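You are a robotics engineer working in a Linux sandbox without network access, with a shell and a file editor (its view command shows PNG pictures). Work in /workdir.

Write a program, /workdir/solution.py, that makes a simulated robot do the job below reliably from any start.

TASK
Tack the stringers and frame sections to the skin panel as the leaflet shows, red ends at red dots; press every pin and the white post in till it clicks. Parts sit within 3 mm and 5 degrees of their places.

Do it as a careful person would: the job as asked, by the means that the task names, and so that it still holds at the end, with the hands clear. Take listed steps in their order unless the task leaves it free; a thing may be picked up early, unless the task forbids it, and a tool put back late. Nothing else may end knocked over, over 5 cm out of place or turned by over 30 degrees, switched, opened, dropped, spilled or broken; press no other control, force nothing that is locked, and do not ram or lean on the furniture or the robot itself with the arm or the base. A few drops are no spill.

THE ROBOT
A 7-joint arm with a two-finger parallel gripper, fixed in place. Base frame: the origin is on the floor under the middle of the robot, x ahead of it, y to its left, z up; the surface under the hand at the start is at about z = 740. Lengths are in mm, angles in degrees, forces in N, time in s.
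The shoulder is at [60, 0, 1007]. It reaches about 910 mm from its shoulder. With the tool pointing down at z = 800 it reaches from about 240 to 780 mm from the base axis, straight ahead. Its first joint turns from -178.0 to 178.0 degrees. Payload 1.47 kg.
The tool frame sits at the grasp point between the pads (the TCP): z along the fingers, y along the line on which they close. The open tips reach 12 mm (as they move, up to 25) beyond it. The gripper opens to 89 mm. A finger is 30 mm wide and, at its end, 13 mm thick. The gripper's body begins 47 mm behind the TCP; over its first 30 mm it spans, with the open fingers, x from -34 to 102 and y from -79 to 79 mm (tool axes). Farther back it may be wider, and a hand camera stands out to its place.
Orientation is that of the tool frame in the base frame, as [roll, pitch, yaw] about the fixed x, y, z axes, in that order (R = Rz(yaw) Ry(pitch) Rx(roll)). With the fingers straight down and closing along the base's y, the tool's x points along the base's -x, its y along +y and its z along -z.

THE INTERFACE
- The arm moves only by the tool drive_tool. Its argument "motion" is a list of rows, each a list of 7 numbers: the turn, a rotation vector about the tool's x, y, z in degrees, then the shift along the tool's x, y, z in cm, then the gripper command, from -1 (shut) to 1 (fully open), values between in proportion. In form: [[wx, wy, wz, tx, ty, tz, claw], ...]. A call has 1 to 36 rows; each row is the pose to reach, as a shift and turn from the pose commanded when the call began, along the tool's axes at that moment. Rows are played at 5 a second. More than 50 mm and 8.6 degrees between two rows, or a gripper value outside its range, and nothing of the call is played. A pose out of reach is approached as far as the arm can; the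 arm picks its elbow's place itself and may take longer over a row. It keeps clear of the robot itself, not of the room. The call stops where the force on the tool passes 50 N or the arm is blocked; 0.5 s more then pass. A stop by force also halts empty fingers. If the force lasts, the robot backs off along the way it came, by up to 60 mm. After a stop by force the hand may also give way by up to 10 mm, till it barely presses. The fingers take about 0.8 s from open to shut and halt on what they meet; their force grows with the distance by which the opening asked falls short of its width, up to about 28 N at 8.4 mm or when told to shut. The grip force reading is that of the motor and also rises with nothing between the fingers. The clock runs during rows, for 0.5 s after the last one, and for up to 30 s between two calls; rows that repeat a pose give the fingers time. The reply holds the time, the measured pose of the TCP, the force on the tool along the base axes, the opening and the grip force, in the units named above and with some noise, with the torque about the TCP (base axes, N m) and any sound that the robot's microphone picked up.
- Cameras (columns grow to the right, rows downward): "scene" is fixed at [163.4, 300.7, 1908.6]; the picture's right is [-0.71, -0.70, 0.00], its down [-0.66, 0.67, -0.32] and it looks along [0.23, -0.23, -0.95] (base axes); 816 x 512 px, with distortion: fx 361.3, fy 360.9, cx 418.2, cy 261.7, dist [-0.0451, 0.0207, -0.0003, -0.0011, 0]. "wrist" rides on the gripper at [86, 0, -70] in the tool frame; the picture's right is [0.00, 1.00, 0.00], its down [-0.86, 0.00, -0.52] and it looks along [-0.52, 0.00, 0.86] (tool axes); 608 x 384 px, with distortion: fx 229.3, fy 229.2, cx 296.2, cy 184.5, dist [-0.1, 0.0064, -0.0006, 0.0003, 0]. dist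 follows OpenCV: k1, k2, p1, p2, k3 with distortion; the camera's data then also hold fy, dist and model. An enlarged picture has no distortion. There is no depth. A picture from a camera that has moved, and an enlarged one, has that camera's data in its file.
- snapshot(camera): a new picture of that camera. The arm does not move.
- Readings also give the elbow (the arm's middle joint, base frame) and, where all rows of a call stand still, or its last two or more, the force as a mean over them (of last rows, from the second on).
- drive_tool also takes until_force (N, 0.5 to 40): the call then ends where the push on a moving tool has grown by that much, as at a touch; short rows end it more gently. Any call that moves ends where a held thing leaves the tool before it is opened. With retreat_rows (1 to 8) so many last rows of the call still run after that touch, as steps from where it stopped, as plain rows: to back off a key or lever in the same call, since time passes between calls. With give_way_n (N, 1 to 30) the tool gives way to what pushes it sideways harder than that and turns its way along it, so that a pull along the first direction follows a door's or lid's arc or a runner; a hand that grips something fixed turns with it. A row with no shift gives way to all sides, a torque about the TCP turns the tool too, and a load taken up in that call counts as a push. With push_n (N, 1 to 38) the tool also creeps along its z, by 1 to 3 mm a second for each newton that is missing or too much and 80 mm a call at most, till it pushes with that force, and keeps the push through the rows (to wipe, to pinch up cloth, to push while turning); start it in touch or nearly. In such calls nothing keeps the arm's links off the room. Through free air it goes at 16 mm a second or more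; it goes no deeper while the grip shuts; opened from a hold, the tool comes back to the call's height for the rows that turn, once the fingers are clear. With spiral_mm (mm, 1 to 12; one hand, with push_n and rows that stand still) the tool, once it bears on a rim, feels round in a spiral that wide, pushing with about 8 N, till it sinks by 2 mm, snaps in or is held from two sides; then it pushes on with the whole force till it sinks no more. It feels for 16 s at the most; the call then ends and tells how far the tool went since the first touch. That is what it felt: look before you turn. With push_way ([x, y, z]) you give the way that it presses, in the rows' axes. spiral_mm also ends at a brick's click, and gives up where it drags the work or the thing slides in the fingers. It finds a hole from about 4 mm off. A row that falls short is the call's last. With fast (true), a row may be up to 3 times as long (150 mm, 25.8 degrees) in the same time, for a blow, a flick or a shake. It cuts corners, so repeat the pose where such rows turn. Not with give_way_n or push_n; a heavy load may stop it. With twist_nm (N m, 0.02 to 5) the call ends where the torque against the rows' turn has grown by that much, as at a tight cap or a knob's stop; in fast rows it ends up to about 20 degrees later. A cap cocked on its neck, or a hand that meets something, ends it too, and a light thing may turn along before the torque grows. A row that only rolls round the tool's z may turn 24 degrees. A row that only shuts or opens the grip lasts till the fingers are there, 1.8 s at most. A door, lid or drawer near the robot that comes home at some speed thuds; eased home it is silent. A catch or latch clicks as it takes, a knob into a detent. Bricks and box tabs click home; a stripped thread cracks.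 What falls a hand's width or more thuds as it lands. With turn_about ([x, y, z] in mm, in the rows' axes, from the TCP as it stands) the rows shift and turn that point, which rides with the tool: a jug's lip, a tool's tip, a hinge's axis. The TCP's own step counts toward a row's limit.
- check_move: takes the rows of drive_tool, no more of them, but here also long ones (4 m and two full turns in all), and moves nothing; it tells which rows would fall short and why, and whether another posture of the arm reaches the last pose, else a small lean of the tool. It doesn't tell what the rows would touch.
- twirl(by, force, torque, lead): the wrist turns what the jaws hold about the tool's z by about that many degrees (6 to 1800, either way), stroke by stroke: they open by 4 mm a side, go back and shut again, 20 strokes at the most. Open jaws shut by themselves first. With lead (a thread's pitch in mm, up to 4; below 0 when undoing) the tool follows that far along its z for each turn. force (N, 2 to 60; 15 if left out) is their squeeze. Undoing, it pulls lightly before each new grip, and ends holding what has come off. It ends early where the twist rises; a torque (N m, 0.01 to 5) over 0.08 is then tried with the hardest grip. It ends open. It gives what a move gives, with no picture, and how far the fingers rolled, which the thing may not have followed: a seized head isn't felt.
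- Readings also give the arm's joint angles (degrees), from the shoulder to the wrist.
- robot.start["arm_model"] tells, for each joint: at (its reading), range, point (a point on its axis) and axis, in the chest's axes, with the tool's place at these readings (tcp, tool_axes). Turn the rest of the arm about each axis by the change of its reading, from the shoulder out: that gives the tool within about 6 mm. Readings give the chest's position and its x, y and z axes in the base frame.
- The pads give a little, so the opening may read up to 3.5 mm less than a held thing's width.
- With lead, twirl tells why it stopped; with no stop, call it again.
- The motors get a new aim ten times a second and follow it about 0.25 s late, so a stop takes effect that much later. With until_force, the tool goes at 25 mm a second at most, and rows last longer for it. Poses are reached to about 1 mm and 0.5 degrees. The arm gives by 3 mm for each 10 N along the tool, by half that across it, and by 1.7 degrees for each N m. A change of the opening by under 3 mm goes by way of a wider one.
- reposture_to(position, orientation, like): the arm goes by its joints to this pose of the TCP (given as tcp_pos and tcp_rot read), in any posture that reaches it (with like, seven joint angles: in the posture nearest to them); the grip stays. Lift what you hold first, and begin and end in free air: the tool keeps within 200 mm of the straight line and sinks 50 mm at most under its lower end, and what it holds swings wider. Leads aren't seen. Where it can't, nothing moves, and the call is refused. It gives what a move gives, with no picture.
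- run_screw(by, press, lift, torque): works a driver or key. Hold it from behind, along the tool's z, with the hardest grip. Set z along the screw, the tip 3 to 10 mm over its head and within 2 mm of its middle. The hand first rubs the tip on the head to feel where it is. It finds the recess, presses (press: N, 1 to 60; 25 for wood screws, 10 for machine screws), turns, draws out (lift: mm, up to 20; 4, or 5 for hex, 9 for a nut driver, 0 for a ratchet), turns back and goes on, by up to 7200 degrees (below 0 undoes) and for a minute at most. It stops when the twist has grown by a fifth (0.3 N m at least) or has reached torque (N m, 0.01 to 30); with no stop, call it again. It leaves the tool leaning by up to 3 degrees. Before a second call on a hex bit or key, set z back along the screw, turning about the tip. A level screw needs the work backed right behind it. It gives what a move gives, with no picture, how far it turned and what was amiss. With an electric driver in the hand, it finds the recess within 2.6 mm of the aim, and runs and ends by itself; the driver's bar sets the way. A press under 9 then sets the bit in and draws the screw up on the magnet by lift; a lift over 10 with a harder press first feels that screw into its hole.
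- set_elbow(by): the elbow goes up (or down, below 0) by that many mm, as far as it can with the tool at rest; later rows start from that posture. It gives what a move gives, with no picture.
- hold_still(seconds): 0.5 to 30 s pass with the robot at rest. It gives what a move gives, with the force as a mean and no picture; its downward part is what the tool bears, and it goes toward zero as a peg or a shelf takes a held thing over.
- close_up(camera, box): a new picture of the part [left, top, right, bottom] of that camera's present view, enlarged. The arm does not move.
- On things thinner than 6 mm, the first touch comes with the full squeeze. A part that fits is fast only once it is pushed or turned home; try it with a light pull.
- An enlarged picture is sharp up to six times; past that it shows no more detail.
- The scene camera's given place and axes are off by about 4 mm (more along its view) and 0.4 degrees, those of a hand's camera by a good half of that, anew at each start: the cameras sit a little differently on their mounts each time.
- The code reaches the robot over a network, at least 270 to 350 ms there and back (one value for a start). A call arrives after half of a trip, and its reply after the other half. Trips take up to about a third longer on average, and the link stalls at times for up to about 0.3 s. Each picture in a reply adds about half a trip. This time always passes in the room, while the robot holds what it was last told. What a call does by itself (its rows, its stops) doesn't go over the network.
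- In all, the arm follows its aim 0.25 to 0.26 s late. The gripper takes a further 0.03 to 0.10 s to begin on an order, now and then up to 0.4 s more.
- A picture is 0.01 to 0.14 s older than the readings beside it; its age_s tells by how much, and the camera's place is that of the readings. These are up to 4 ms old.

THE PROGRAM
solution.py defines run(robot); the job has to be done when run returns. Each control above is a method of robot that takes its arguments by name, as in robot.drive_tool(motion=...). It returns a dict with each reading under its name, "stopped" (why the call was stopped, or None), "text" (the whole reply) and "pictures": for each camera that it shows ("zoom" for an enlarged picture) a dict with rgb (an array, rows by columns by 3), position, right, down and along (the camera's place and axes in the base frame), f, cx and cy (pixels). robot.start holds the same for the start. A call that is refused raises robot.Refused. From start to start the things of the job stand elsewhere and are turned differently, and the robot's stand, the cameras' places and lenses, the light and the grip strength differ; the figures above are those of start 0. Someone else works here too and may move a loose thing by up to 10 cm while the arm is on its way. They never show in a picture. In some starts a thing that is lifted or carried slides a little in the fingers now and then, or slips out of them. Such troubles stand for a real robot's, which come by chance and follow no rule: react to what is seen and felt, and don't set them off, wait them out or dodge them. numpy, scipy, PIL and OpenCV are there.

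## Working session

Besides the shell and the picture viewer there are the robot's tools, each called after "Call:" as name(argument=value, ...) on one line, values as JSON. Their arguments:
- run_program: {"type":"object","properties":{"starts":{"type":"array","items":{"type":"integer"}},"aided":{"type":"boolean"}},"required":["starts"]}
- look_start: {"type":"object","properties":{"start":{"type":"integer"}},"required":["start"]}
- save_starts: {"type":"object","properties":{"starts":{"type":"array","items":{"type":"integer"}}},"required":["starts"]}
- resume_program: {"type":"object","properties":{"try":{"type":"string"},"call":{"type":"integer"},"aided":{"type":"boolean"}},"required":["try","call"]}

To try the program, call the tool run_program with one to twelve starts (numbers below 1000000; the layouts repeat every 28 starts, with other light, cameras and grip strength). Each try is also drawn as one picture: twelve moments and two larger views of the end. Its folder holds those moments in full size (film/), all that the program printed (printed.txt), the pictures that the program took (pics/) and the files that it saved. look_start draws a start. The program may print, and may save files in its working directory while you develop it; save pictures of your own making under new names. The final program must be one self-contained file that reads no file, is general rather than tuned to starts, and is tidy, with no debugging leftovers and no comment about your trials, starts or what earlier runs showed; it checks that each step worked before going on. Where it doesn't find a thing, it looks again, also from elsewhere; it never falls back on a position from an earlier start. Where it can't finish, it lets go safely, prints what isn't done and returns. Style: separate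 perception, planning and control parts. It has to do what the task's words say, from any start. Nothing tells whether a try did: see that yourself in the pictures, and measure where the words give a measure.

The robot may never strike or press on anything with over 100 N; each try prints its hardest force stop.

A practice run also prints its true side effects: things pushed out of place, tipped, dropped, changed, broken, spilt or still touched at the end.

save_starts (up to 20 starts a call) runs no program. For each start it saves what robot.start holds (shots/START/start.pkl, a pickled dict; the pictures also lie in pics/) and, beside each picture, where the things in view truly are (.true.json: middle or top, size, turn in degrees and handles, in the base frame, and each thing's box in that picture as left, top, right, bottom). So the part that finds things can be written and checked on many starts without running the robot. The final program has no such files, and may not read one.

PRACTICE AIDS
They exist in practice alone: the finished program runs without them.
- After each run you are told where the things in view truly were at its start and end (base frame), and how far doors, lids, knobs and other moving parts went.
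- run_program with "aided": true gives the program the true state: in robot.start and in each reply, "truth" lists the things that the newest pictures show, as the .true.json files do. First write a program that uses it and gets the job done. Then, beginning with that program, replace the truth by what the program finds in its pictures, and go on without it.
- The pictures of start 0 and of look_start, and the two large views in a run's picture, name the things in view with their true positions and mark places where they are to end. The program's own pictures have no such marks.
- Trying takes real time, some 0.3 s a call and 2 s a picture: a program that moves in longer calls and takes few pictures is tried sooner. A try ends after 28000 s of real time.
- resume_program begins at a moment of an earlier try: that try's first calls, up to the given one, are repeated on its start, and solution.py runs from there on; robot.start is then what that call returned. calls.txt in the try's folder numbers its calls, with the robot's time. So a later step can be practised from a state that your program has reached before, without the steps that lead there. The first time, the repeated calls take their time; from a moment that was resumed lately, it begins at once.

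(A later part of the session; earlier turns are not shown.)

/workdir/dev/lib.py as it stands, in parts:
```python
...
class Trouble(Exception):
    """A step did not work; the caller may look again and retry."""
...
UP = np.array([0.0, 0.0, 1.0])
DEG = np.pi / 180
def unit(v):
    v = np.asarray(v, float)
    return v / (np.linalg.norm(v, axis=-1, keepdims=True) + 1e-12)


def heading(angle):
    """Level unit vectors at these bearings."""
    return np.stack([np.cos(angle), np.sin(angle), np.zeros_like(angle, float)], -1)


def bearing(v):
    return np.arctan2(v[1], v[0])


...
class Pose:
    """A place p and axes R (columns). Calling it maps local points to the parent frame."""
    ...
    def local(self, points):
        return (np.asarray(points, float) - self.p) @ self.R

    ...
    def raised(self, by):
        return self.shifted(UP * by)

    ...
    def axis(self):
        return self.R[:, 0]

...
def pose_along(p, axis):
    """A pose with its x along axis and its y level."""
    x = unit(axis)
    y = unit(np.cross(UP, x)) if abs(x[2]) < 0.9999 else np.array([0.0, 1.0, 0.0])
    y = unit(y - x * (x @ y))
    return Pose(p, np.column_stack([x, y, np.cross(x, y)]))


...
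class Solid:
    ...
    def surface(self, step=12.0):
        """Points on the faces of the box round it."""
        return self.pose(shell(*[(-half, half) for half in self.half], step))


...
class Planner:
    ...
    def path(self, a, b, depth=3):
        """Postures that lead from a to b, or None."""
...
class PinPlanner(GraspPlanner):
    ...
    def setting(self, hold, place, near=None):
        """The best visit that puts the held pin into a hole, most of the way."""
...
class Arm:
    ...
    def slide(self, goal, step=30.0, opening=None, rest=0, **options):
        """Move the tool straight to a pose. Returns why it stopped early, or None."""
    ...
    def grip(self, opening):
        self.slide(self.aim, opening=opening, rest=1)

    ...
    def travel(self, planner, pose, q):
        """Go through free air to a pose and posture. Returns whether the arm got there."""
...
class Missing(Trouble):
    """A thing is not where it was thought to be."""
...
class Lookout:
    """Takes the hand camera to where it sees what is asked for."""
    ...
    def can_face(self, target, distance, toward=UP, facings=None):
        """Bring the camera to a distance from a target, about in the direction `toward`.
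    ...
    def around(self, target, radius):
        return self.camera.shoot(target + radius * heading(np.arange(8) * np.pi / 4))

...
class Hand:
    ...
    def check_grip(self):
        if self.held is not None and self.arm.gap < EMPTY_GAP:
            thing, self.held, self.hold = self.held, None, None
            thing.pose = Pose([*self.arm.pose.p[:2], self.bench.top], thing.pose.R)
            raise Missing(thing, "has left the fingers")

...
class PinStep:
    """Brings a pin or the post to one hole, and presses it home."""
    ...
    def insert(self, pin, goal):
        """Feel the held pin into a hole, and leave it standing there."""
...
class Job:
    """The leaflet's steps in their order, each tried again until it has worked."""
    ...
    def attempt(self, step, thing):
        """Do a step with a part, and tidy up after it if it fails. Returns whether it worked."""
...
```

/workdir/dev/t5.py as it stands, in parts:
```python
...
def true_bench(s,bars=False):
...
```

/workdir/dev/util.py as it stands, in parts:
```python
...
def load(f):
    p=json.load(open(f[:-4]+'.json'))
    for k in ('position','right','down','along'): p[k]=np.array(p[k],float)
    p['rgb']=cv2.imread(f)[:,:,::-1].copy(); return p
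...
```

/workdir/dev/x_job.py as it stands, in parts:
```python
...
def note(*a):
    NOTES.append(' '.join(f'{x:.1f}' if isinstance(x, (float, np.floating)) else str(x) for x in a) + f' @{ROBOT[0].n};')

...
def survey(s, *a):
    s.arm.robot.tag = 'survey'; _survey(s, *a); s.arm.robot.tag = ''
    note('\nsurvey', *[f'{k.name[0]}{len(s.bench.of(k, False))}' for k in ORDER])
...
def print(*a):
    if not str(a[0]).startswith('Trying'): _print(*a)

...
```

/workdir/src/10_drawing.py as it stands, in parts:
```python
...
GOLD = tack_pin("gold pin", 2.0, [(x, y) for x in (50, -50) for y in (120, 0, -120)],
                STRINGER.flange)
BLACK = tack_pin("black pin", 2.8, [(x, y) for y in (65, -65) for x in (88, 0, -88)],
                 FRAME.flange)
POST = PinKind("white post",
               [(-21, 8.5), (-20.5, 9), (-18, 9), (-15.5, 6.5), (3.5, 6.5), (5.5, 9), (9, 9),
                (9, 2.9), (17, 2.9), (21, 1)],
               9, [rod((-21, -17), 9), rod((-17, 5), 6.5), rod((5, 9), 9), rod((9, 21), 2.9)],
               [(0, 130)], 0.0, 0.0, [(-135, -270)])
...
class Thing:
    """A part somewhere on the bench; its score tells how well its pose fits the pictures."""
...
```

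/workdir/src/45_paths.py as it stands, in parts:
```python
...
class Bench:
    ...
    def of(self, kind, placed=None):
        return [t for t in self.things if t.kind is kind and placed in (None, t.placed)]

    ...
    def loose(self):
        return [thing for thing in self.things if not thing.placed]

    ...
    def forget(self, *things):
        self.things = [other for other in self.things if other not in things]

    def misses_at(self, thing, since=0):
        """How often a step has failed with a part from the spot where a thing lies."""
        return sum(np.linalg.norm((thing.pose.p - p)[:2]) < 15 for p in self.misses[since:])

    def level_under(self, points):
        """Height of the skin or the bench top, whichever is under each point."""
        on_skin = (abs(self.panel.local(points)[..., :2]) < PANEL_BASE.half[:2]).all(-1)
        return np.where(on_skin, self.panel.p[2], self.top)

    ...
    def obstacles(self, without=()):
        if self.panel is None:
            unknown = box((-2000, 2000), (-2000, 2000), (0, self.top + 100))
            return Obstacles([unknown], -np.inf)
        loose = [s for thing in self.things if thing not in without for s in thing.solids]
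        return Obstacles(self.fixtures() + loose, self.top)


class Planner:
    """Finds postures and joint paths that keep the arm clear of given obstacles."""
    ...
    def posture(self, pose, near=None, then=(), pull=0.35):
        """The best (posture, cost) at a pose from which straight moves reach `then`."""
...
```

```bash
cd /workdir; cat src/30_study.py; sed -n 1,195p src/10_drawing.py
```

```text
# ======================================================================================
# Perception: what each pixel is likely to show
# ======================================================================================

STEEL, PAPER = "steel", "paper"


def ramp(value, low, high):
    return np.clip((value - low) / (high - low), 0, 1).astype(np.float32)


def tones(rgb):
    """Lightness, redness and yellowness on a log scale."""
    r, g, b = np.moveaxis(np.log(rgb + 6), -1, 0)
    return np.stack([(r + g + b) / 3, r - g, g - b], -1)


def first_hits(view, solids, floor):
    """For each pixel, the nearest point of the solids or the floor, and that solid's index."""
    rows, columns = view.rgb.shape[:2]
    rays = view.rays(np.mgrid[0.5:columns:2, 0.5:rows:2].T).astype(np.float32)
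    reach = (floor - view.camera.p[2]) / np.minimum(rays[..., 2], -1e-3)
    which = np.full(reach.shape, -1.0, np.float32)
    for index, solid in enumerate(solids):
        near, far = 0.0, reach
        for axis, start, half in zip(solid.pose.R.T, solid.pose.local(view.camera.p), solid.half):
            rate = rays @ axis.astype(np.float32) + 1e-9
            a, b = float(-half - start) / rate, float(half - start) / rate
            near, far = np.maximum(near, np.minimum(a, b)), np.minimum(far, np.maximum(a, b))
        hit = (near > 0) & (near < far)
        reach[hit], which[hit] = near[hit], index
    points = (view.camera.p + rays * reach[..., None]).astype(np.float32)
    return tuple(cv2.resize(image, (columns, rows), interpolation=cv2.INTER_NEAREST)
                 for image in (points, which))


class Study:
    """A view read against what is known of the bench.

    `likeness` holds, for each material, a picture from 0 (not it) to 1 (it), with NaN
    where the hand or a known thing of that colour is in the way. `relief` is the height
    of the known surface in each pixel.
    """

    def __init__(self, view, bench, ignore=()):
        self.view = view
        bars = [bar for bar in bench.bars(placed=False) if bar not in ignore]
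        known = ([t for t in bench.things if t.placed and t not in ignore]
                 + [bar for bar in bars if bar.score > ROUGH_SCORE])
        vague = view.cover([box((-15 - bar.kind.half_length, 15 + bar.kind.half_length), (-35, 75),
                                (0, 45)).at(bar.pose).corners()
                            for bar in bars if bar.kind is FRAME and bar not in known])
        fixed = [s.at(bench.panel) for s in RACKS + [PANEL_BASE, bench.leaflet]
                 + SURROUNDINGS[:2]]
        plates = [(s, t.kind) for t in known if isinstance(t.kind, BarKind) for s in t.solids]
        self.ground = Obstacles(fixed, bench.top)
        points, which = first_hits(view, fixed + [s for s, _ in plates], bench.top)
        x, y, z = np.moveaxis(bench.panel.local(points), -1, 0)
        self.scale = view.scale(points)
        self.pixels_per_mm = min(float(np.median(self.scale)), 6.0)

        hand = view.hand_mask()
        on_bench = ((BENCH_X[0] < x) & (x < BENCH_X[1]) & (BENCH_Y[0] < y) & (y < BENCH_Y[1]))
        wood = (which < 0) & on_bench
        skin = (which == len(RACKS)) & (abs(x) < SKIN_HALF[0]) & (abs(y) < SKIN_HALF[1])
        fixture = (which >= 0) & (which <= len(RACKS))
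        rack_top = fixture & (which < len(RACKS)) & (z > RACK_Z - 1)
        stringers = np.isin(which - len(fixed),
                            [i for i, (_, kind) in enumerate(plates) if kind is STRINGER])
        on_bar = which >= len(fixed)
        self.foreign = hand | self.grown(~(wood | fixture | on_bar))
        certain = on_bar | (which <= len(RACKS) + (bench.leaflet is not LEAFLET_ZONE))
        self.relief = cv2.dilate(np.where(certain, points[..., 2], -1e3).astype(np.float32),
                                 disc(2 * self.pixels_per_mm))
        self.relief[hand] = 1e4

        self.tone = tones(cv2.GaussianBlur(view.rgb, (0, 0), 0.7))
        bare = wood & ~hand
        unclipped = bare & (view.rgb[..., 0] < 243)
        if unclipped.mean() > 0.08:
            bench.wood[1:] = np.median(self.tone[unclipped][::7, 1:], 0)
        if bare.mean() > 0.15:
            bench.wood[0] = np.median(self.tone[bare][::7, 0])
        plain = ~self.grown(~wood & ~skin)
        self.likeness = self.materials(self.tone - bench.wood, plain, skin, ~self.grown(~fixture))

        look_alike = {GOLD: self.foreign, BLACK: self.grown(~(wood | skin | rack_top)),
                      POST: self.foreign | self.grown(on_bar) | vague, STEEL: ~plain,
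                      STRINGER: self.foreign | self.grown(stringers),
                      FRAME: self.grown(~(wood | skin | stringers))}
        for material, mask in look_alike.items():
            set_pins = view.cover([s.corners() for t in known for s in t.solids
                                   if isinstance(t.kind, PinKind) and material in (t.kind, STEEL)],
                                  2 * self.pixels_per_mm)
            image = self.likeness[material]
            image[hand | ((mask | set_pins) & (image > 0.15))] = np.nan

    def redness(self):
        """A picture that is 1 well within red patches and falls to -1 at 12 mm from them."""
        red = is_red(self.view.rgb).astype(np.uint8)
        depth = (cv2.distanceTransform(red, cv2.DIST_L2, 3)
                 - cv2.distanceTransform(1 - red, cv2.DIST_L2, 3)) / self.scale
        return np.interp(depth, (-12, 0, 6), (-1, 0.4, 1)).astype(np.float32)

    def grown(self, mask):
        return cv2.dilate(mask.astype(np.uint8), disc(2 * self.pixels_per_mm)) > 0

    def materials(self, tone, plain, skin, unlike_wood):
        """Likeness pictures from the tones, which are taken against the wood's."""
        light, red, yellow = np.moveaxis(tone, -1, 0)
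        not_green = np.maximum(ramp(red, -0.23, -0.16), ramp(-light, 1.4, 1.7))
        grey = ramp(-yellow, 0.05, 0.17) * ramp(-abs(red + 0.06), -0.16, -0.1)
        sooty = ramp(-light, 0.55, 1.05) * ramp(-yellow, -0.03, 0.1) * not_green
        brass = np.where(unlike_wood, ramp(yellow, -0.15, 0.05) * ramp(red, -0.09, -0.02),
                         ramp(yellow, 0.12, 0.42) * ramp(red, -0.04, 0.03))
        gleam = (cv2.morphologyEx(brass, cv2.MORPH_CLOSE, disc(3.8 * self.pixels_per_mm))
                 * ramp(light, -0.45, -0.25))
        return {GOLD: np.maximum(brass, gleam),
                BLACK: (ramp(-light - 0.35 * skin, 0.35, 0.8) * not_green
                        * cv2.dilate(sooty, disc(2 * self.pixels_per_mm))),
                POST: grey * ramp(light + 0.45 * plain, -0.25, -0.05),
                STEEL: grey * ramp(light, -0.8, -0.5),
                PAPER: grey * ramp(light, -0.35, -0.15),
                STRINGER: ramp(yellow, 0.03, 0.11) * ramp(-red, 0.02, 0.07) * not_green,
                FRAME: grey * ramp(light, -1.2, -0.85)}

    def shows(self, points):
        """Whether each point is in the picture and not hidden by anything known."""
        return self.view.sample(self.relief, points, 1e4) < points[..., 2] + 3

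    def frames(self, thing):
        """Whether all of a thing is within the picture and most of it is clear of the hand."""
        relief = self.view.sample(self.relief, thing.corners)
        return not np.isnan(relief).any() and (relief < 1e3).mean() > 0.8

    def shows_well(self, thing):
        return self.frames(thing) and self.shows(thing.corners + 2 * UP).mean() > 0.65


def average_likeness(studies, material, points, least):
    """Mean likeness over the last axis of some points, counting those that can be seen."""
    total, count = 0.0, 0
    for study in studies:
        pixels = study.view.project(points)
        values = study.view.read(study.likeness[material], pixels)
        seen = (study.view.read(study.relief, pixels, 1e4) < points[..., 2] + 3) & ~np.isnan(values)
        total, count = total + np.where(seen, values, 0).sum(-1), count + seen.sum(-1)
    return total / np.maximum(count, least)


def find_leaflet(studies, panel):
    """The leaflet's solid in the panel frame, from where its white lower margin is."""
    half = LEAFLET_HALF_WIDTH
    edge = np.linspace(-half + 4, half - 4, 12)
    on = LEAFLET_SLOPE([(0, y, 4) for y in edge] + [(0, s * (half - 4), z) for s in (1, -1)
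                                                    for z in (6, 12, 18)])
    off = np.array([(-5, y, 0) for y in edge] + [(x, s * (half + 6), 0) for s in (1, -1)
                                                 for x in (0, 3, 6)])
    x, y, angle = (a.ravel() for a in np.meshgrid(
        np.arange(222, 280, 4), np.arange(-110, 111, 4), np.arange(-4.5, 4.6, 1.5) * DEG))
    middles = np.c_[x, y, np.full(len(x), BENCH_Z)][:, None]
    white = [average_likeness(studies, PAPER, panel(middles + points @ rot_z(-angle)), 12)
             for points in (on, off)]
    fit = white[0] - white[1]
    if fit.max() < 0.5:
        return LEAFLET_ZONE
    best = fit > fit.max() - 0.02
    return LEAFLET.at(Pose(middles[best, 0].mean(0), rot_z(angle[best].mean())))
# ======================================================================================
# The drawing: parts, panel and bench
# ======================================================================================
# Panel frame: origin in the middle of the skin, x toward the leaflet, y to the left.

@dataclass(eq=False)
class PinKind:
    """A turned part. Its x runs from the head to the point; outline lists (x, radius)."""
    name: str
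    outline: list
    shoulder: float
    solids: list
    holes: list
    seat: float
    droop: float
    rack_holes: list

    @property
    def head(self):
        return self.outline[0][0]

    @property
    def point(self):
        return self.outline[-1][0]

    @property
    def radius(self):
        return max(r for _, r in self.outline)

    @property
    def shank(self):
        return self.point - self.shoulder

    def hull(self):
        """Points all over its thick part."""
        stations = np.linspace(self.head + 0.5, self.shoulder - 0.5, 11)
        return np.array([(s, r * np.cos(a), r * np.sin(a)) for a in np.arange(12) * np.pi / 6
                         for s, r in zip(stations, np.interp(stations, *np.array(self.outline).T))])

    @property
    def places(self):
        return [Pose([x, y, self.seat + self.shoulder], rot_y(np.pi / 2)) for x, y in self.holes]

    @property
    def rack_places(self):
        return [Pose([x, y, RACK_Z + self.shoulder], rot_y(np.pi / 2)) for x, y in self.rack_holes]

    def lying(self, spot, direction):
        """Its middle and axis at rest on a level surface, where its point droops a little."""
        height = self.radius + (self.head + 8) * self.droop
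        return spot + height * UP, unit(unit(direction * [1, 1, 0]) - self.droop * UP)


@dataclass(eq=False)
class BarKind:
    """A Z-section. Its x runs along its holes, away from the red end; y is toward the web.

    Besides upright it can rest on its side, or like a roof, at the given rolls about its x.
    At its stations the fingers find the whole section.
    """
    name: str
    half_length: float
    height: float
    flange: float
    edge: float
    web: tuple
    lip: float
    feet: list
    holes: list
    places: list
    stations: tuple
    side_roll: float
    roof_roll: float

    @property
    def solids(self):
        along = (-self.half_length, self.half_length)
        return ([box(foot, (self.edge, self.web[1]), (0, self.flange)) for foot in self.feet]
                + [box(along, self.web, (0, self.height)),
                   box(along, (self.web[0], self.lip), (self.height - 3, self.height))])

    def hull(self):
        """Points all over it."""
        return np.vstack([solid.surface() for solid in self.solids])

    @property
    def section(self):
        """The corners of its cross-section, from the flange's edge round to its top."""
        return np.array([(0, self.edge, 0), (0, self.web[1], 0), (0, self.lip, self.height - 2),
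                         (0, self.lip, self.height), (0, self.web[0], self.height),
                         (0, self.edge, self.flange)], float)

    @property
    def slices(self):
        """(stations, corners) of the full section, and of what is left of it over the arches."""
        full = np.concatenate([np.linspace(a + 16, b - 10, int(b - a) // 22) for a, b in self.feet])
        arches = [(a[1] + b[0]) / 2 + s for a, b in zip(self.feet, self.feet[1:]) for s in (-5, 5)]
        rail = np.vstack([self.section[2:5], [(0, y, ARCH_HEIGHT) for y in self.web]])
        return [(full, self.section)] + [(np.array(arches), rail)] * bool(arches)

    @property
    def spine(self):
        """The y midway between the two faces that the fingers grip."""
        return (self.web[0] + self.lip) / 2

    @property
    def cap(self):
        """The middle of the top of the red end."""
        return np.array([7 - self.half_length, self.spine, self.height])


def tack_pin(name, shank, holes, seat):
    outline = [(-25, 6.5), (-24.5, 7), (-21, 7), (-20, 6), (7, 6), (11, 4.5),
               (11, shank), (20.5, shank), (25, 0.5)]
    solids = [rod((-25, -21), 7), rod((-21, 11), 6), rod((11, 25), shank)]
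    rack_holes = [(x, y) for y in (385, -385) for x in range(-105, 106, 42)]
    return PinKind(name, outline, 11, solids, holes, seat, 0.048, rack_holes)


STRINGER = BarKind("stringer", 160, 22, 2, -8.5, (9, 12), 18.7, [(-160, 160)],
                   [(-150, 3.2), (-120, 2.6), (0, 2.6), (120, 2.6), (150, 3.2)],
                   [Pose([x, 0, 0], rot_z(-np.pi / 2)) for x in (50, -50)],
                   (0, 20, -20, 40, -40), -73 * DEG, 133 * DEG)
FRAME = BarKind("frame section", 115, 40, 2.5, -11, (19, 22), 29,
                [(-115, -64), (-26.5, 36.5), (73, 115)],
                [(-108, 3.3), (-88, 3.4), (0, 3.4), (88, 3.4), (108, 3.3)],
                [Pose([0, y, 0]) for y in (65, -65)], (5, -10, 20), -79 * DEG, 129 * DEG)
ARCH_HEIGHT = 26
GOLD = tack_pin("gold pin", 2.0, [(x, y) for x in (50, -50) for y in (120, 0, -120)],
                STRINGER.flange)
BLACK = tack_pin("black pin", 2.8, [(x, y) for y in (65, -65) for x in (88, 0, -88)],
                 FRAME.flange)
POST = PinKind("white post",
               [(-21, 8.5), (-20.5, 9), (-18, 9), (-15.5, 6.5), (3.5, 6.5), (5.5, 9), (9, 9),
                (9, 2.9), (17, 2.9), (21, 1)],
               9, [rod((-21, -17), 9), rod((-17, 5), 6.5), rod((5, 9), 9), rod((9, 21), 2.9)],
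               [(0, 130)], 0.0, 0.0, [(-135, -270)])
PIN_KINDS = (GOLD, BLACK, POST)
ORDER = (STRINGER, GOLD, FRAME, BLACK, POST)

SKIN_HOLES = np.array([(x, y, 0) for kind in PIN_KINDS for x, y in kind.holes], float)
RED_DOTS = np.array([(50, 165, 0), (-50, 165, 0), (-121, 65, 0), (-121, -65, 0)], float)
DOWELS = [place([kind.holes[end][0], 0, 0])
          for kind in (STRINGER, FRAME) for place in kind.places for end in (0, -1)]
SKIN_HALF = (125, 175)
BENCH_Z, RACK_Z = -22.0, -4.0
BENCH_X, BENCH_Y = (-200, 470), (-650, 650)
NOMINAL_BENCH_HEIGHT = 740.0

PANEL_BASE = box((-131, 131), (-181, 181), (BENCH_Z, 0))
RACKS = [box((-125, 125), (y - 18, y + 18), (BENCH_Z, RACK_Z)) for y in (385, -385)] + [
    box((-151, -119), (-286, -254), (BENCH_Z, RACK_Z))]
LEAFLET_HALF_WIDTH = 210
LEAFLET_SLOPE = Pose(R=rot_y(35 * DEG))
LEAFLET = box((-3, 300), (-214, 214), (-2, 335)).at(LEAFLET_SLOPE)
EASEL = [solid.at(LEAFLET.pose.inverse()) for solid in (
    box((-3, 8), (-213, 213), (-2, 335)).at(LEAFLET_SLOPE),
    box((-3, 300), (-165, 165), (-2, 335)).at(LEAFLET_SLOPE),
    box((0, 203), (-212, 212), (0, 2)))]
LEAFLET_ZONE = box((0, 320), (-320, 320), (0, 350)).at(Pose([225, 0, BENCH_Z]) @ LEAFLET_SLOPE)
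SURROUNDINGS = [
    box((325, 460), (-585, -445), (BENCH_Z, BENCH_Z + 40)),
    box((335, 460), (410, 560), (BENCH_Z, BENCH_Z + 60)),
    box((480, 900), (-2000, 2000), (BENCH_Z, 1500)),
    box((-200, 480), (720, 1500), (BENCH_Z, 80)),
    box((-200, 480), (-1500, -720), (BENCH_Z, 80))]


ROUGH_SCORE = 0.3


@dataclass(eq=False)
class Thing:
    """A part somewhere on the bench; its score tells how well its pose fits the pictures."""
    kind: object
    pose: Pose
    score: float = 1.0
    placed: bool = False

    @property
    def solids(self):
        return [solid.at(self.pose) for solid in self.kind.solids]

    @property
    def corners(self):
        return np.vstack([solid.corners() for solid in self.solids])

    @property
    def upright(self):
        """Whether a bar is known to stand flat on its flange."""
        return self.score > ROUGH_SCORE and self.pose.R[2, 2] > 1 - 1e-9
```

```bash
cd /workdir; python3 dev/show.py 049_start33 3 0.62 1225-1235 1325-1333; cat dev/x_log.py dev/x_job.py; cat dev/t36.py | head -60
```

```text
import json, time
class Logged:
    """dev wrapper: logs calls, refusals and picture metadata"""
    def __init__(s, robot):
        s.r = robot; s.log = {'pics': [], 'refused': [], 'calls': []}; s.tag = ''; s.last = robot.start; s.truth = {}; s.n = 0
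    def __getattr__(s, k):
        a = getattr(s.r, k)
        if k in ('start', 'Refused'): return a
        def call(**kw):
            s.n += 1
            try:
                r = a(**kw)
            except s.r.Refused as e:
                s.log['refused'].append(dict(n=s.n, k=k, kw=kw, q=s.last['joint angles'], why=str(e)))
                raise
            if k == 'check_move': return r
            if 'tcp_pos' in r: s.last = r
            s.log['calls'].append(dict(n=s.n, k=k, tag=s.tag, kw={x: (y if x != 'motion' else [len(y), y[-1]]) for x, y in kw.items()}, **{x: r.get(x) for x in ('time', 'tcp_pos', 'tcp_rot', 'contact_force', 'mean force', 'ft_torque', 'finger_gap', 'finger_force', 'joint angles', 'stopped', 'heard')}))
            if k in ('close_up', 'snapshot'):
                s.log['pics'].append(dict(n=s.n, tag=s.tag, truth=r.get('truth'), pos=s.last['tcp_pos'], rot=s.last['tcp_rot'], gap=s.last['finger_gap']))
            return r
        return call
    def save(s): json.dump(s.log, open('log.json', 'w'))

import traceback
def guarded(f):
    def run(robot):
        robot = Logged(robot); t0 = time.time(); c0 = time.process_time()
        try: f(robot)
        except Exception as e:
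            open('error.txt', 'w').write(traceback.format_exc()); print('EXC', repr(e), traceback.extract_tb(e.__traceback__)[-1].lineno)
        robot.save()
        print('wall', round(time.time() - t0), 'cpu', round(time.process_time() - c0), 'refused', len(robot.log['refused']))
    return run
NOTES = []
ROBOT = []
JOB = []
def note(*a):
    NOTES.append(' '.join(f'{x:.1f}' if isinstance(x, (float, np.floating)) else str(x) for x in a) + f' @{ROBOT[0].n};')

_in_hand = Lookout.in_hand
def in_hand(s, hold):
    r = s.arm.robot; r.tag = 'hand'; v = _in_hand(s, hold); r.tag = ''
    w = JOB[0].hand; r.log['pics'][-1].update(hold=[hold.part.p.tolist(), hold.part.R.tolist()], kind=w.held.kind.name)
    return v
Lookout.in_hand = in_hand
_init = Job.__init__
def init(s, robot):
    _init(s, robot); JOB[:] = [s]
Job.__init__ = init
_survey = Lookout.survey
def survey(s, *a):
    s.arm.robot.tag = 'survey'; _survey(s, *a); s.arm.robot.tag = ''
    note('\nsurvey', *[f'{k.name[0]}{len(s.bench.of(k, False))}' for k in ORDER])
Lookout.survey = survey
_recover = Job.recover
def recover(s, *a):
    r = s.arm.robot
    if 'truth' in r.start:
        r.tag = 'truth'; r.snapshot(camera='scene'); r.tag = ''
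    _recover(s, *a)
Job.recover = recover
_shoot = HandCamera.shoot
def shoot(s, points):
    v = _shoot(s, points); b = JOB[0].bench
    s.arm.robot.log['pics'][-1]['things'] = [(o.kind.name, o.pose.p.round(2).tolist(), o.pose.R.round(5).tolist(), o.placed, float(o.score)) for o in b.things]
    return v
HandCamera.shoot = shoot
_run = run
_print = print
def print(*a):
    if not str(a[0]).startswith('Trying'): _print(*a)

@guarded
def run(robot):
    np.set_printoptions(precision=1, suppress=True); ROBOT[:] = [robot]
    try: _run(robot)
    finally:
        job = JOB[0]
        open('notes.txt', 'w').write(' '.join(NOTES) + '\n')
        _print('troubles', sum('TROUBLE' in n for n in NOTES))
        P = job.bench.panel; C = job.lookout.camera.correction
        robot.log['leaflet'] = [job.bench.leaflet.pose.p.tolist(), job.bench.leaflet.pose.R.tolist()]; robot.log['mount'] = job.lookout.camera.mount.p.tolist(); robot.log['panel'] = [P.p.tolist(), P.R.tolist()]; robot.log['corr'] = [C.p.tolist(), C.R.tolist()]
import sys,time; sys.path.insert(0,'dev')
from lib import *; from util import *; from t5 import true_bench; from show import KINDS
M=pickle.load(open(sys.argv[1],'rb')); kin,b,q=true_bench(M[0]['s']); out=[]; worst=0
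for m in M:
    b.things=[Thing(KINDS[t[0]],Pose(t[1],t[2]),1,t[3]) for t in m['things']]; pin=b.things[-1]; tag=''
    g=PinPlanner(kin,b,pin)
    if m['w'] is not None: continue
    for _ in range(3):
        g=PinPlanner(kin,b,pin)
        if g.thing_free(pin.pose,45*UP) and g.best_taking(carrying_holds(pin.kind),q)[0]: tag+='.'; break
        t0=time.time(); sh=ShovePlanner(kin,b,pin).shoving(q); worst=max(worst,time.time()-t0)
        if sh is None: tag+='X'; break
        tag+='P' if sh.visit.opening else 'D' if sh.on_top else 'R'; pin.pose=sh.result
    m['w']=None if tag[-1]!='.' else m['w'] if tag=='.' else -1
    if tag!='.': out.append(pin.kind.name[0]+tag)
print(*out,worst); pickle.dump(M,open(sys.argv[1]+'2','wb'))
```

View /workdir/pics/a.png

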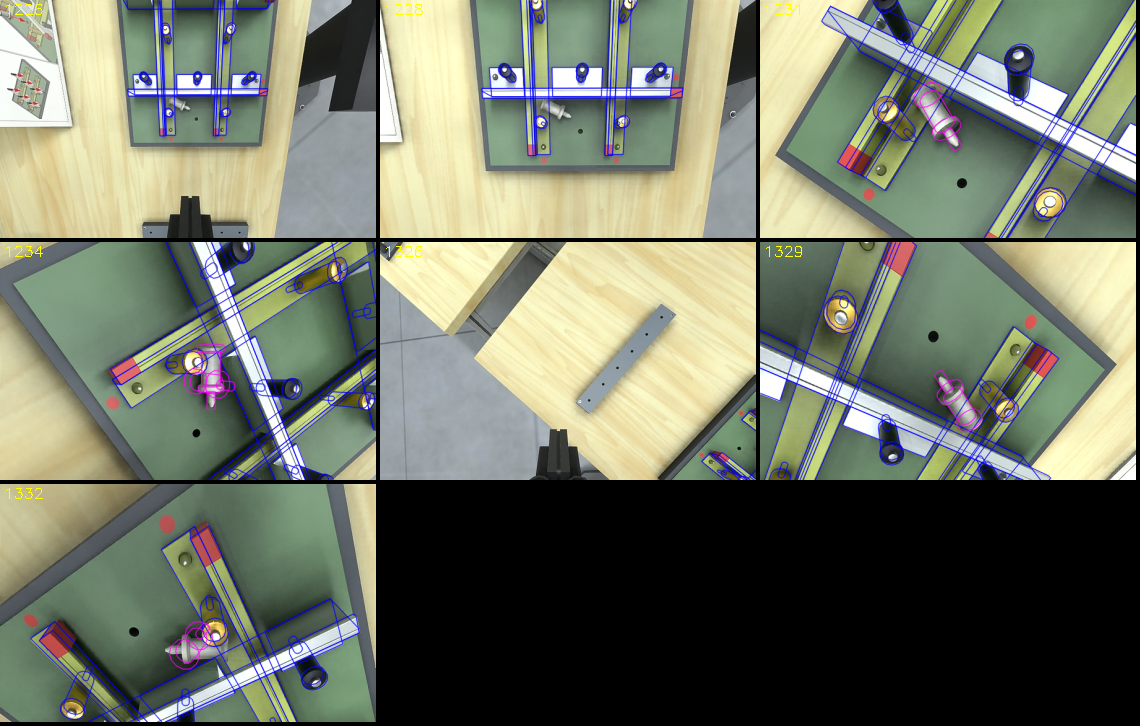

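```bash
cd /workdir; cat dev/t35.py dev/t5.py | head -70; ls -la /tmp/mc*; python3 - <<'E'
import sys; sys.path.insert(0,'dev')
from lib import *; from util import *; from t5 import true_bench
for f in ('/tmp/mcA.pkl2','/tmp/mcB.pkl2'):
    M=pickle.load(open(f,'rb')); kin,b,q=true_bench(M[0]['s'])
    for k in 'gbw':
        m=[x for x in M if x['things'][-1][0][0]==k]
        print(f,k,len(m),sum(x['w'] is None for x in m),[ (*b.panel.local(x['things'][-1][1]).round().astype(int).tolist(), int(bearing(x['things'][-1][2][:,0]@b.panel.R)/DEG)) for x in m if x['w'] is None])
E
```

```text
import sys,collections; sys.path.insert(0,'dev')
from lib import *; from util import *; from show import KINDS
M=sum((pickle.load(open(f,'rb')) for f in sys.argv[1:]),[])
c=collections.Counter((m['kind'][:5],'table' if m['zone'] else 'panel','X' if m['w'] is None else 'E' if m['w']>25 else 'S' if m['w']>0 else 'drag') for m in M); print(*sorted(c.items())); print(max(m['t'] for m in M))
ims=[]
for k in (GOLD,BLACK,POST):
    im=np.full((500,600,3),255,np.uint8); px=lambda p:np.round((np.c_[-p[:,1],-p[:,0]]*1.45+[300,250])*8).astype(np.int32)
    def dr(t,c):
        for s in t.solids: cv2.polylines(im,[cv2.convexHull(px(s.corners()))],True,c,1,cv2.LINE_AA,3)
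    cv2.polylines(im,[cv2.convexHull(px(PANEL_BASE.corners()))],True,(0,150,0),1,cv2.LINE_AA,3)
    for kk in ORDER[:ORDER.index(k)+1]:
        for p in kk.places: dr(Thing(kk,p),(150,150,150))
    for m in M:
        if m['kind']==k.name and m['w'] is None: dr(Thing(k,Pose(*m['panel']).inverse()@Pose(*m['things'][-1][1:3])),(0,0,255))
    ims.append(im)
cv2.imwrite('pics/a.png',cv2.resize(stack(ims,True),None,fx=.85,fy=.85,interpolation=cv2.INTER_AREA))
import sys,time; sys.path.insert(0,'dev')
from lib import *; from util import *
def true_bench(s,bars=False):
    st=pickle.load(open(f'/workdir/shots/{s}/start.pkl','rb')); P=true_panel(s); P.p[2]=762; b=Bench(P); b.leaflet=LEAFLET.at(Pose([255,-20,BENCH_Z]))
    T={}
    for c in ('scene','wrist'):
        for t in json.load(open(f'/workdir/shots/{s}/pics/000_{c}.true.json'))['things']: T[tuple(t['centre'])]=t
    for t in T.values():
        if 'pin' in t['name'] or 'post' in t['name']:
            k,p=true_pin(t)
            if t['tilt']>=86 and t['tilt']<=91 and p.p[2]<751: p=pose_along(*k.lying(np.r_[p.p[:2],740],p.axis))
            b.things.append(Thing(k,p))
    return Kinematics(st),b,np.radians(st['joint angles'])
if __name__=='__main__':
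  for s in map(int,sys.argv[1:]):
    kin,b,q=true_bench(s); P=b.panel; out=[]; worst=0
    for kind in ORDER:
        for place in kind.places:
            place=P@place
            if isinstance(kind,BarKind): b.things.append(Thing(kind,place,placed=True)); continue
            L=b.of(kind,False); t0=time.time()
            if not L: b.things.append(Thing(kind,pose_along(*kind.lying(P([-60,300,BENCH_Z]),P.axis)))); L=b.of(kind,False)
            R=PinRoutes(kin,b,kind,place)
            legs=[(R.next_leg(t,q),t) for t in L]; worst=max(worst,time.time()-t0)
            leg,th=min(legs,key=lambda x:x[0].carries/2+(x[0].hold.cost+x[0].taking.cost)/10 if x[0] else 6)
            tag=''
            for _ in range(4):
                if leg is None: tag+='X'+str(P.local(th.pose.p).round()); break
                tag+='XDRS'[leg.carries]
                g=PinPlanner(kin,b,th)
                if leg.goal is None:
                    t0=time.time(); pose,v=g.laying(leg.hold,leg.taking.posture); worst=max(worst,time.time()-t0)
                    if v is None: tag+='!'; break
                    th.pose=pose
                else:
                    th.pose=leg.goal.raised(4)
                    if leg.goal is place: break
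                leg=R.next_leg(th,q)
            if not PinPlanner(kin,b,th).pressing(place): tag+='P!'
            out.append(tag); th.pose=place; th.placed=True
    print(s,*out,'worst %.1f'%worst,flush=True)
-rw-r--r-- 1 agent agent  30263 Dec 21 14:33 /tmp/mc.json
-rw-r--r-- 1 agent agent      0 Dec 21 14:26 /tmp/mc.out
-rw-r--r-- 1 agent agent 377569 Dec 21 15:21 /tmp/mc0.pkl
-rw-r--r-- 1 agent agent 377683 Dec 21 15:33 /tmp/mc0.pkl2
-rw-r--r-- 1 agent agent 379691 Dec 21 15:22 /tmp/mc2.pkl
-rw-r--r-- 1 agent agent 379827 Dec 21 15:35 /tmp/mc2.pkl2
-rw-r--r-- 1 agent agent     53 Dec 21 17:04 /tmp/mcA.out
-rw-r--r-- 1 agent agent 377683 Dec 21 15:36 /tmp/mcA.pkl
-rw-r--r-- 1 agent agent 377695 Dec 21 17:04 /tmp/mcA.pkl2
-rw-r--r-- 1 agent agent     63 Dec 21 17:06 /tmp/mcB.out
-rw-r--r-- 1 agent agent 379827 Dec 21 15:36 /tmp/mcB.pkl
-rw-r--r-- 1 agent agent 379839 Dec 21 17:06 /tmp/mcB.pkl2
/tmp/mcA.pkl2 g 60 0 []
/tmp/mcA.pkl2 b 60 4 [(73, 17, 6, 82), (81, -20, 6, 135), (-52, 56, 8, -66), (-22, 111, 6, 125)]
/tmp/mcA.pkl2 w 60 3 [(74, 120, 9, 111), (-18, -25, 9, 152), (-63, 110, 9, -88)]
/tmp/mcB.pkl2 g 60 1 [(229, -417, -16, -66)]
/tmp/mcB.pkl2 b 60 6 [(47, -73, 8, -63), (-25, 0, 6, 79), (-11, 47, 6, 30), (72, 44, 6, 84), (3, 49, 6, 19), (68, 118, 6, 95)]
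/tmp/mcB.pkl2 w 60 3 [(-18, -25, 9, 152), (-63, 110, 9, -88), (84, -34, 9, 178)]
```

```bash
cd /workdir; cat src/00_head.py | sed -n 1,178p; grep -n "def finger_points" -B32 -A22 src/40_kinematics.py
```

```text
"""Tack two stringers and two frame sections to the skin panel, then set the white post.

Parts of this file: geometry, the drawing of the workpiece and its bench, perception,
planning, control, and the job itself. Lengths are in mm, angles in radians unless a
name or a docstring says degrees, forces in N.
"""
import functools
import itertools
from dataclasses import dataclass

import cv2
import numpy as np
from scipy.optimize import least_squares
from scipy.spatial.transform import Rotation


class Trouble(Exception):
    """A step did not work; the caller may look again and retry."""


# ======================================================================================
# Geometry
# ======================================================================================

UP = np.array([0.0, 0.0, 1.0])
DEG = np.pi / 180


def unit(v):
    v = np.asarray(v, float)
    return v / (np.linalg.norm(v, axis=-1, keepdims=True) + 1e-12)


def heading(angle):
    """Level unit vectors at these bearings."""
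    return np.stack([np.cos(angle), np.sin(angle), np.zeros_like(angle, float)], -1)


def bearing(v):
    return np.arctan2(v[1], v[0])


def wrap(angle):
    return (angle + np.pi) % (2 * np.pi) - np.pi


def angle_between(a, b):
    return np.arccos(np.clip(np.dot(unit(a), unit(b)), -1, 1))


def rot_x(angle):
    return turn(np.asarray(angle, float)[..., None] * [1, 0, 0])


def rot_y(angle):
    a = np.asarray(angle, float)
    c, s, o, i = np.cos(a), np.sin(a), np.zeros_like(a), np.ones_like(a)
    return np.stack([c, o, s, o, i, o, -s, o, c], -1).reshape(a.shape + (3, 3))


def rot_z(angle):
    a = np.asarray(angle, float)
    c, s, o, i = np.cos(a), np.sin(a), np.zeros_like(a), np.ones_like(a)
    return np.stack([c, -s, o, s, c, o, o, o, i], -1).reshape(a.shape + (3, 3))


def turn(rotvec):
    return Rotation.from_rotvec(rotvec).as_matrix()


def turn_between(a, b):
    """The least turn that takes direction a to direction b."""
    axis = np.cross(a, b)
    return turn(unit(axis) * np.arctan2(np.linalg.norm(axis), np.dot(a, b)))


def attitude(facing, tilt=0.0):
    """Tool axes with the fingers down and the camera toward a bearing, then raised by tilt."""
    return rot_z(facing) @ rot_y(-tilt) @ np.diag([1.0, -1.0, -1.0])


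class Pose:
    """A place p and axes R (columns). Calling it maps local points to the parent frame."""

    def __init__(self, p=(0, 0, 0), R=None):
        self.p = np.array(p, float)
        self.R = np.eye(3) if R is None else np.array(R, float)

    def __call__(self, points):
        return np.asarray(points, float) @ self.R.T + self.p

    def __matmul__(self, other):
        return Pose(self(other.p), self.R @ other.R)

    def local(self, points):
        return (np.asarray(points, float) - self.p) @ self.R

    def inverse(self):
        return Pose(-self.p @ self.R, self.R.T)

    def shifted(self, by):
        return Pose(self.p + by, self.R)

    def raised(self, by):
        return self.shifted(UP * by)

    def nudged(self, step):
        """Shifted by step[:3] and turned by step[3:], both along its own axes."""
        return self @ Pose(step[:3], turn(step[3:6]))

    def offset(self, other):
        """Shift and rotation vector from this pose to another, along its own axes."""
        return self.local(other.p), Rotation.from_matrix(self.R.T @ other.R).as_rotvec()

    def aligned(self, other):
        """Moved to another pose's place and x axis, without rolling about that axis."""
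        return Pose(other.p, turn_between(self.axis, other.axis) @ self.R)

    @property
    def axis(self):
        return self.R[:, 0]

    @property
    def roll(self):
        return np.arctan2(self.R[2, 1], self.R[2, 2])


def pose_along(p, axis):
    """A pose with its x along axis and its y level."""
    x = unit(axis)
    y = unit(np.cross(UP, x)) if abs(x[2]) < 0.9999 else np.array([0.0, 1.0, 0.0])
    y = unit(y - x * (x @ y))
    return Pose(p, np.column_stack([x, y, np.cross(x, y)]))


@dataclass
class Solid:
    """A box, or a cylinder along its x, by its middle and half sizes."""
    pose: Pose
    half: np.ndarray
    round: bool = False

    def at(self, pose):
        return Solid(pose @ self.pose, self.half, self.round)

    def corners(self):
        """Points whose convex hull is the solid."""
        if self.round:
            a = np.arange(12) * np.pi / 6
            shape = [(x, y, z) for x in (-1, 1) for y, z in zip(np.cos(a), np.sin(a))]
        else:
            shape = list(itertools.product((-1, 1), repeat=3))
        return self.pose(np.array(shape) * self.half)

    def surface(self, step=12.0):
        """Points on the faces of the box round it."""
        return self.pose(shell(*[(-half, half) for half in self.half], step))


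def box(x, y, z):
    """A box from its spans."""
    spans = np.array([x, y, z], float)
    return Solid(Pose(spans.mean(1)), np.ptp(spans, axis=1) / 2)


def rod(x, radius):
    return Solid(Pose([np.mean(x), 0, 0]), np.array([np.ptp(x) / 2, radius, radius]), True)


def shell(x, y, z, step):
    """Points on the faces of a box given by its spans."""
    axes = [np.linspace(a, b, int(np.ceil(abs(b - a) / step)) + 1) for a, b in (x, y, z)]
    grid = np.stack(np.meshgrid(*axes, indexing="ij"), -1)
    inner = np.zeros(grid.shape[:3], bool)
    inner[1:-1, 1:-1, 1:-1] = True
    return grid[~inner]


1-# ======================================================================================
2-# Planning: the arm and its hand
3-# ======================================================================================
4-
5-FINGER_HALF_WIDTH = 15.0
6-WIDEST_GAP = 88.0
7-
8-
9-def finger_reach(gap):
10-    """How far the fingertips stand beyond the TCP; they move on an arc."""
11-    return 25.2 - 55 + np.sqrt(55 ** 2 - (gap / 2 - 9.5) ** 2)
12-
13-
14-@functools.lru_cache(maxsize=64)
15:def finger_points(gap):
16-    """Points on both fingers in the tool frame."""
17-    wide, face, tip = (-FINGER_HALF_WIDTH, FINGER_HALF_WIDTH), gap / 2, finger_reach(gap)
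18-    one = np.vstack([shell(wide, (face, face + 13), (tip - 18, tip), 3.4),
19-                     shell(wide, (face, face + 14), (tip - 42, tip - 23), 7),
20-                     shell((-14, 14), (face, face + 32), (tip - 72, tip - 50), 12)])
21-    return np.vstack([one, one * [1, -1, 1]])
22-
23-
24-HAND_POINTS = np.vstack([
25-    shell((-28, 30), (-53, 53), (-160, -48), 18),
26-    shell((-7, 7), (-88, 88), (-97, -50), 16),
27-    shell((-58, -32), (-20, 20), (-124, -86), 13),
28-    Pose([94, 0, -85], rot_y(-31 * DEG))(shell((-13, 13), (-14, 14), (-13, 13), 9)),
29-    np.linspace([38, 0, -128], [82, 0, -98], 5)])
30-
31-
32-class Kinematics:
33-    """The arm as a z-y-z-y-z-y-z chain, with its link offsets taken from the robot's model."""
34-
35-    def __init__(self, start):
36-        model = start["arm_model"]
37-        chest = Pose(start["chest position"], np.array(start["chest axes"]).T)
```

```bash
cd /workdir
cat > dev/x_data.py <<'E'
DROPS = {GOLD: 3, BLACK: 6, POST: 2}
def truth_pins(s, camera):
    r = s.arm.robot; tag = r.tag; r.tag = 'truth'; T = r.snapshot(camera=camera).get('truth') or []; r.tag = tag
    out = []
    for t in T:
        if 'pin' in t['name'] or 'post' in t['name']:
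            k = GOLD if 'gold' in t['name'] else BLACK if 'black' in t['name'] else POST
            tl = t['tilt'] * DEG
            p = pose_along(np.array(t['centre']) + [0, 0, s.bench.top - 740], heading(np.float64((t['yaw'] + 90) * DEG)) * np.sin(tl) - UP * np.cos(tl))
            seated = any(np.linalg.norm(o.pose.p - p.p) < 4 for o in s.bench.of(k, True))
            if not seated and s.bench.level_under(p.p) > s.bench.top and p.p[2] < s.bench.top + 90:
                th = Thing(k, p)
                flat = pose_along(*k.lying(np.r_[p.p[:2], s.bench.panel.p[2]], p.axis))
                if np.linalg.norm(flat.p - p.p) < 0.7 and np.linalg.norm(flat.axis - p.axis) < 0.03: th.pose = flat
                out.append(th)
    return out
def on_panel(s, t): return isinstance(t.kind, PinKind) and s.bench.level_under(t.pose.p) > s.bench.top
def adopt(s, T):
    for t in T:
        s.bench.forget(*[o for o in s.bench.of(t.kind, False) if on_panel(s, o) and np.linalg.norm(o.pose.p - t.pose.p) < 30])
    s.bench.things += T
_search = Lookout.search
def search(s, point):
    s.arm.robot.tag = 'search'; _search(s, point); s.arm.robot.tag = ''
    T = truth_pins(s, 'wrist') or truth_pins(s, 'scene')
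    s.bench.forget(*[o for o in s.bench.loose() if on_panel(s, o)]); s.bench.things += T
    note('search', len(T))
Lookout.search = search
_survey2 = Lookout.survey
def survey2(s):
    _survey2(s)
    if s.surveys > 1: s.search(s.bench.panel.p)
Lookout.survey = survey2
_inspect = Lookout.inspect_pin
def inspect(s, pin):
    if not on_panel(s, pin): return _inspect(s, pin)
    r = s.arm.robot; P = s.bench.panel; T = None; kind = pin.kind; first = len(r.log['pics'])
    full = not getattr(pin, 'seen', 0)
    for d in [(0, 0), (0.6, 0.1), (-0.1, 0.6), (-0.6, -0.1), (0.1, -0.6)][:5 if full else 3]:
        if s.can_face(pin.pose.p, 190, P.R @ unit([*d, 1])):
            if not T:
                T = [t for t in truth_pins(s, 'wrist') if t.kind is kind and np.linalg.norm(t.pose.p - pin.pose.p) < 80]
                if T: pin.pose = min(T, key=lambda t: np.linalg.norm(t.pose.p - pin.pose.p)).pose
            r.tag = 'case'; s.around(pin.pose.p, 60); r.tag = ''
    if not T: raise Missing(pin)
    r.log.setdefault('cases', []).append(dict(first=first, last=len(r.log['pics']), kind=kind.name, pose=[pin.pose.p.tolist(), pin.pose.R.tolist()]))
    pin.seen = 1; pin.score = 1.0
    note('\nCASE', *P.local(pin.pose.p), int(bearing(pin.pose.axis @ P.R) / DEG), int(np.arcsin(pin.pose.axis[2]) / DEG))
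    return pin
Lookout.inspect_pin = inspect
_confirm = Lookout.confirm
def confirm(s, t):
    if not on_panel(s, t): return _confirm(s, t)
    s.arm.robot.tag = 'hover'; s.around(t.pose.p, 45); s.arm.robot.tag = ''
Lookout.confirm = confirm
_insert = PinStep.insert
def insert(s, pin, goal):
    h = s.hand; b = s.bench; arm = s.arm
    if not hasattr(h, 'rng'): h.rng = np.random.default_rng(int(abs(b.panel.p[1]) * 1e5) + SEED); h.dooms = {}
    lying = sum(on_panel(s, t) for t in b.of(s.kind, False) if t is not pin)
    if h.dooms.get(s.kind, 0) >= DROPS[s.kind] or lying >= 2 or (s.kind is not POST and h.rng.random() > 0.55) or goal is not s.place: return _insert(s, pin, goal)
    visit = h.planner(pin).setting(h.hold, goal, arm.joints)
    if visit is None: return _insert(s, pin, goal)
    planner = Planner(arm.kin, b.obstacles([pin]), h.hold.part(np.vstack([x.surface() for x in pin.kind.solids])))
    for _ in range(20):
        pose = Pose(b.panel([h.rng.uniform(-100, 100), h.rng.uniform(-150, 150), 112]), visit.pose.R)
        q, _ = planner.posture(pose, arm.joints)
        if q is not None and arm.travel(planner, pose, q): break
    h.check_grip(); h.dooms[s.kind] = h.dooms.get(s.kind, 0) + 1
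    note('\nCHAOS', s.kind.name[:5], *b.panel.local(arm.pose.p).round().astype(int))
    arm.slide(arm.aim, 14, arm.gap + 22, rest=2); arm.grip(0); h.check_grip()
PinStep.insert = insert
_fill = Job.fill
def fill(s, step):
    earlier = len(s.bench.misses)
    for round_ in range(2):
        if round_: s.lookout.survey()
        for _ in range(12):
            things = [t for t in s.bench.of(step.kind, placed=False) if s.bench.misses_at(t, earlier) < 2 + round_]
            if not things: break
            if s.attempt(step, min(things, key=step.rank)): return
    note('\nGAVE UP')
    if isinstance(step.kind, BarKind) or step.kind is GOLD: raise Trouble('gave up')
    s.bench.things.append(Thing(step.kind, step.place.raised(-200), placed=True))
Job.fill = fill
SEED = 1
E
cat dev/build.sh; dev/build.sh dev/x_log.py dev/x_job.py dev/x_data.py; python3 -c "import solution"; python3 - <<'E'
import json,glob
L=json.load(open('/workdir/runs/049_start28/log.json'))
t=[p for p in L['pics'] if p['tag']=='truth'][-1]['truth']
print(len(t)); print([x for x in t if 'pin' in x['name']][:2]); print([x['name'][:6] for x in t])
E
```

```text
#!/bin/bash
# build.sh [extra files...]: src/*.py + extras -> solution.py ; also dev/lib.py for offline use
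cd /workdir; python3 - "$@" <<'P'
import glob,sys
j=lambda fs:'\n\n\n'.join(open(f).read().strip('\n') for f in fs)+'\n'
S=sorted(glob.glob('src/*.py')); open('dev/lib.py','w').write(j(S)); open('solution.py','w').write(j(S+sys.argv[1:]))
P
python3 -m py_compile solution.py && wc -l solution.py; python3 -m pyflakes solution.py 2>/dev/null | head
3064 solution.py
16
[{'name': 'gold tack pin', 'centre': [391.0, -73.0, 775.0], 'size': [14.0, 14.0, 50.0], 'yaw': 129.0, 'tilt': 0, 'foot_top_z': [750.0, 800.0]}, {'name': 'gold tack pin', 'centre': [391.0, -193.0, 775.0], 'size': [14.0, 14.0, 50.0], 'yaw': 96.0, 'tilt': 0, 'foot_top_z': [750.0, 800.0]}]
['string', 'frame ', 'string', 'frame ', 'gold t', 'gold t', 'gold t', 'gold t', 'black ', 'black ', 'black ', 'black ', 'black ', 'black ', 'white ', 'skin p']
```

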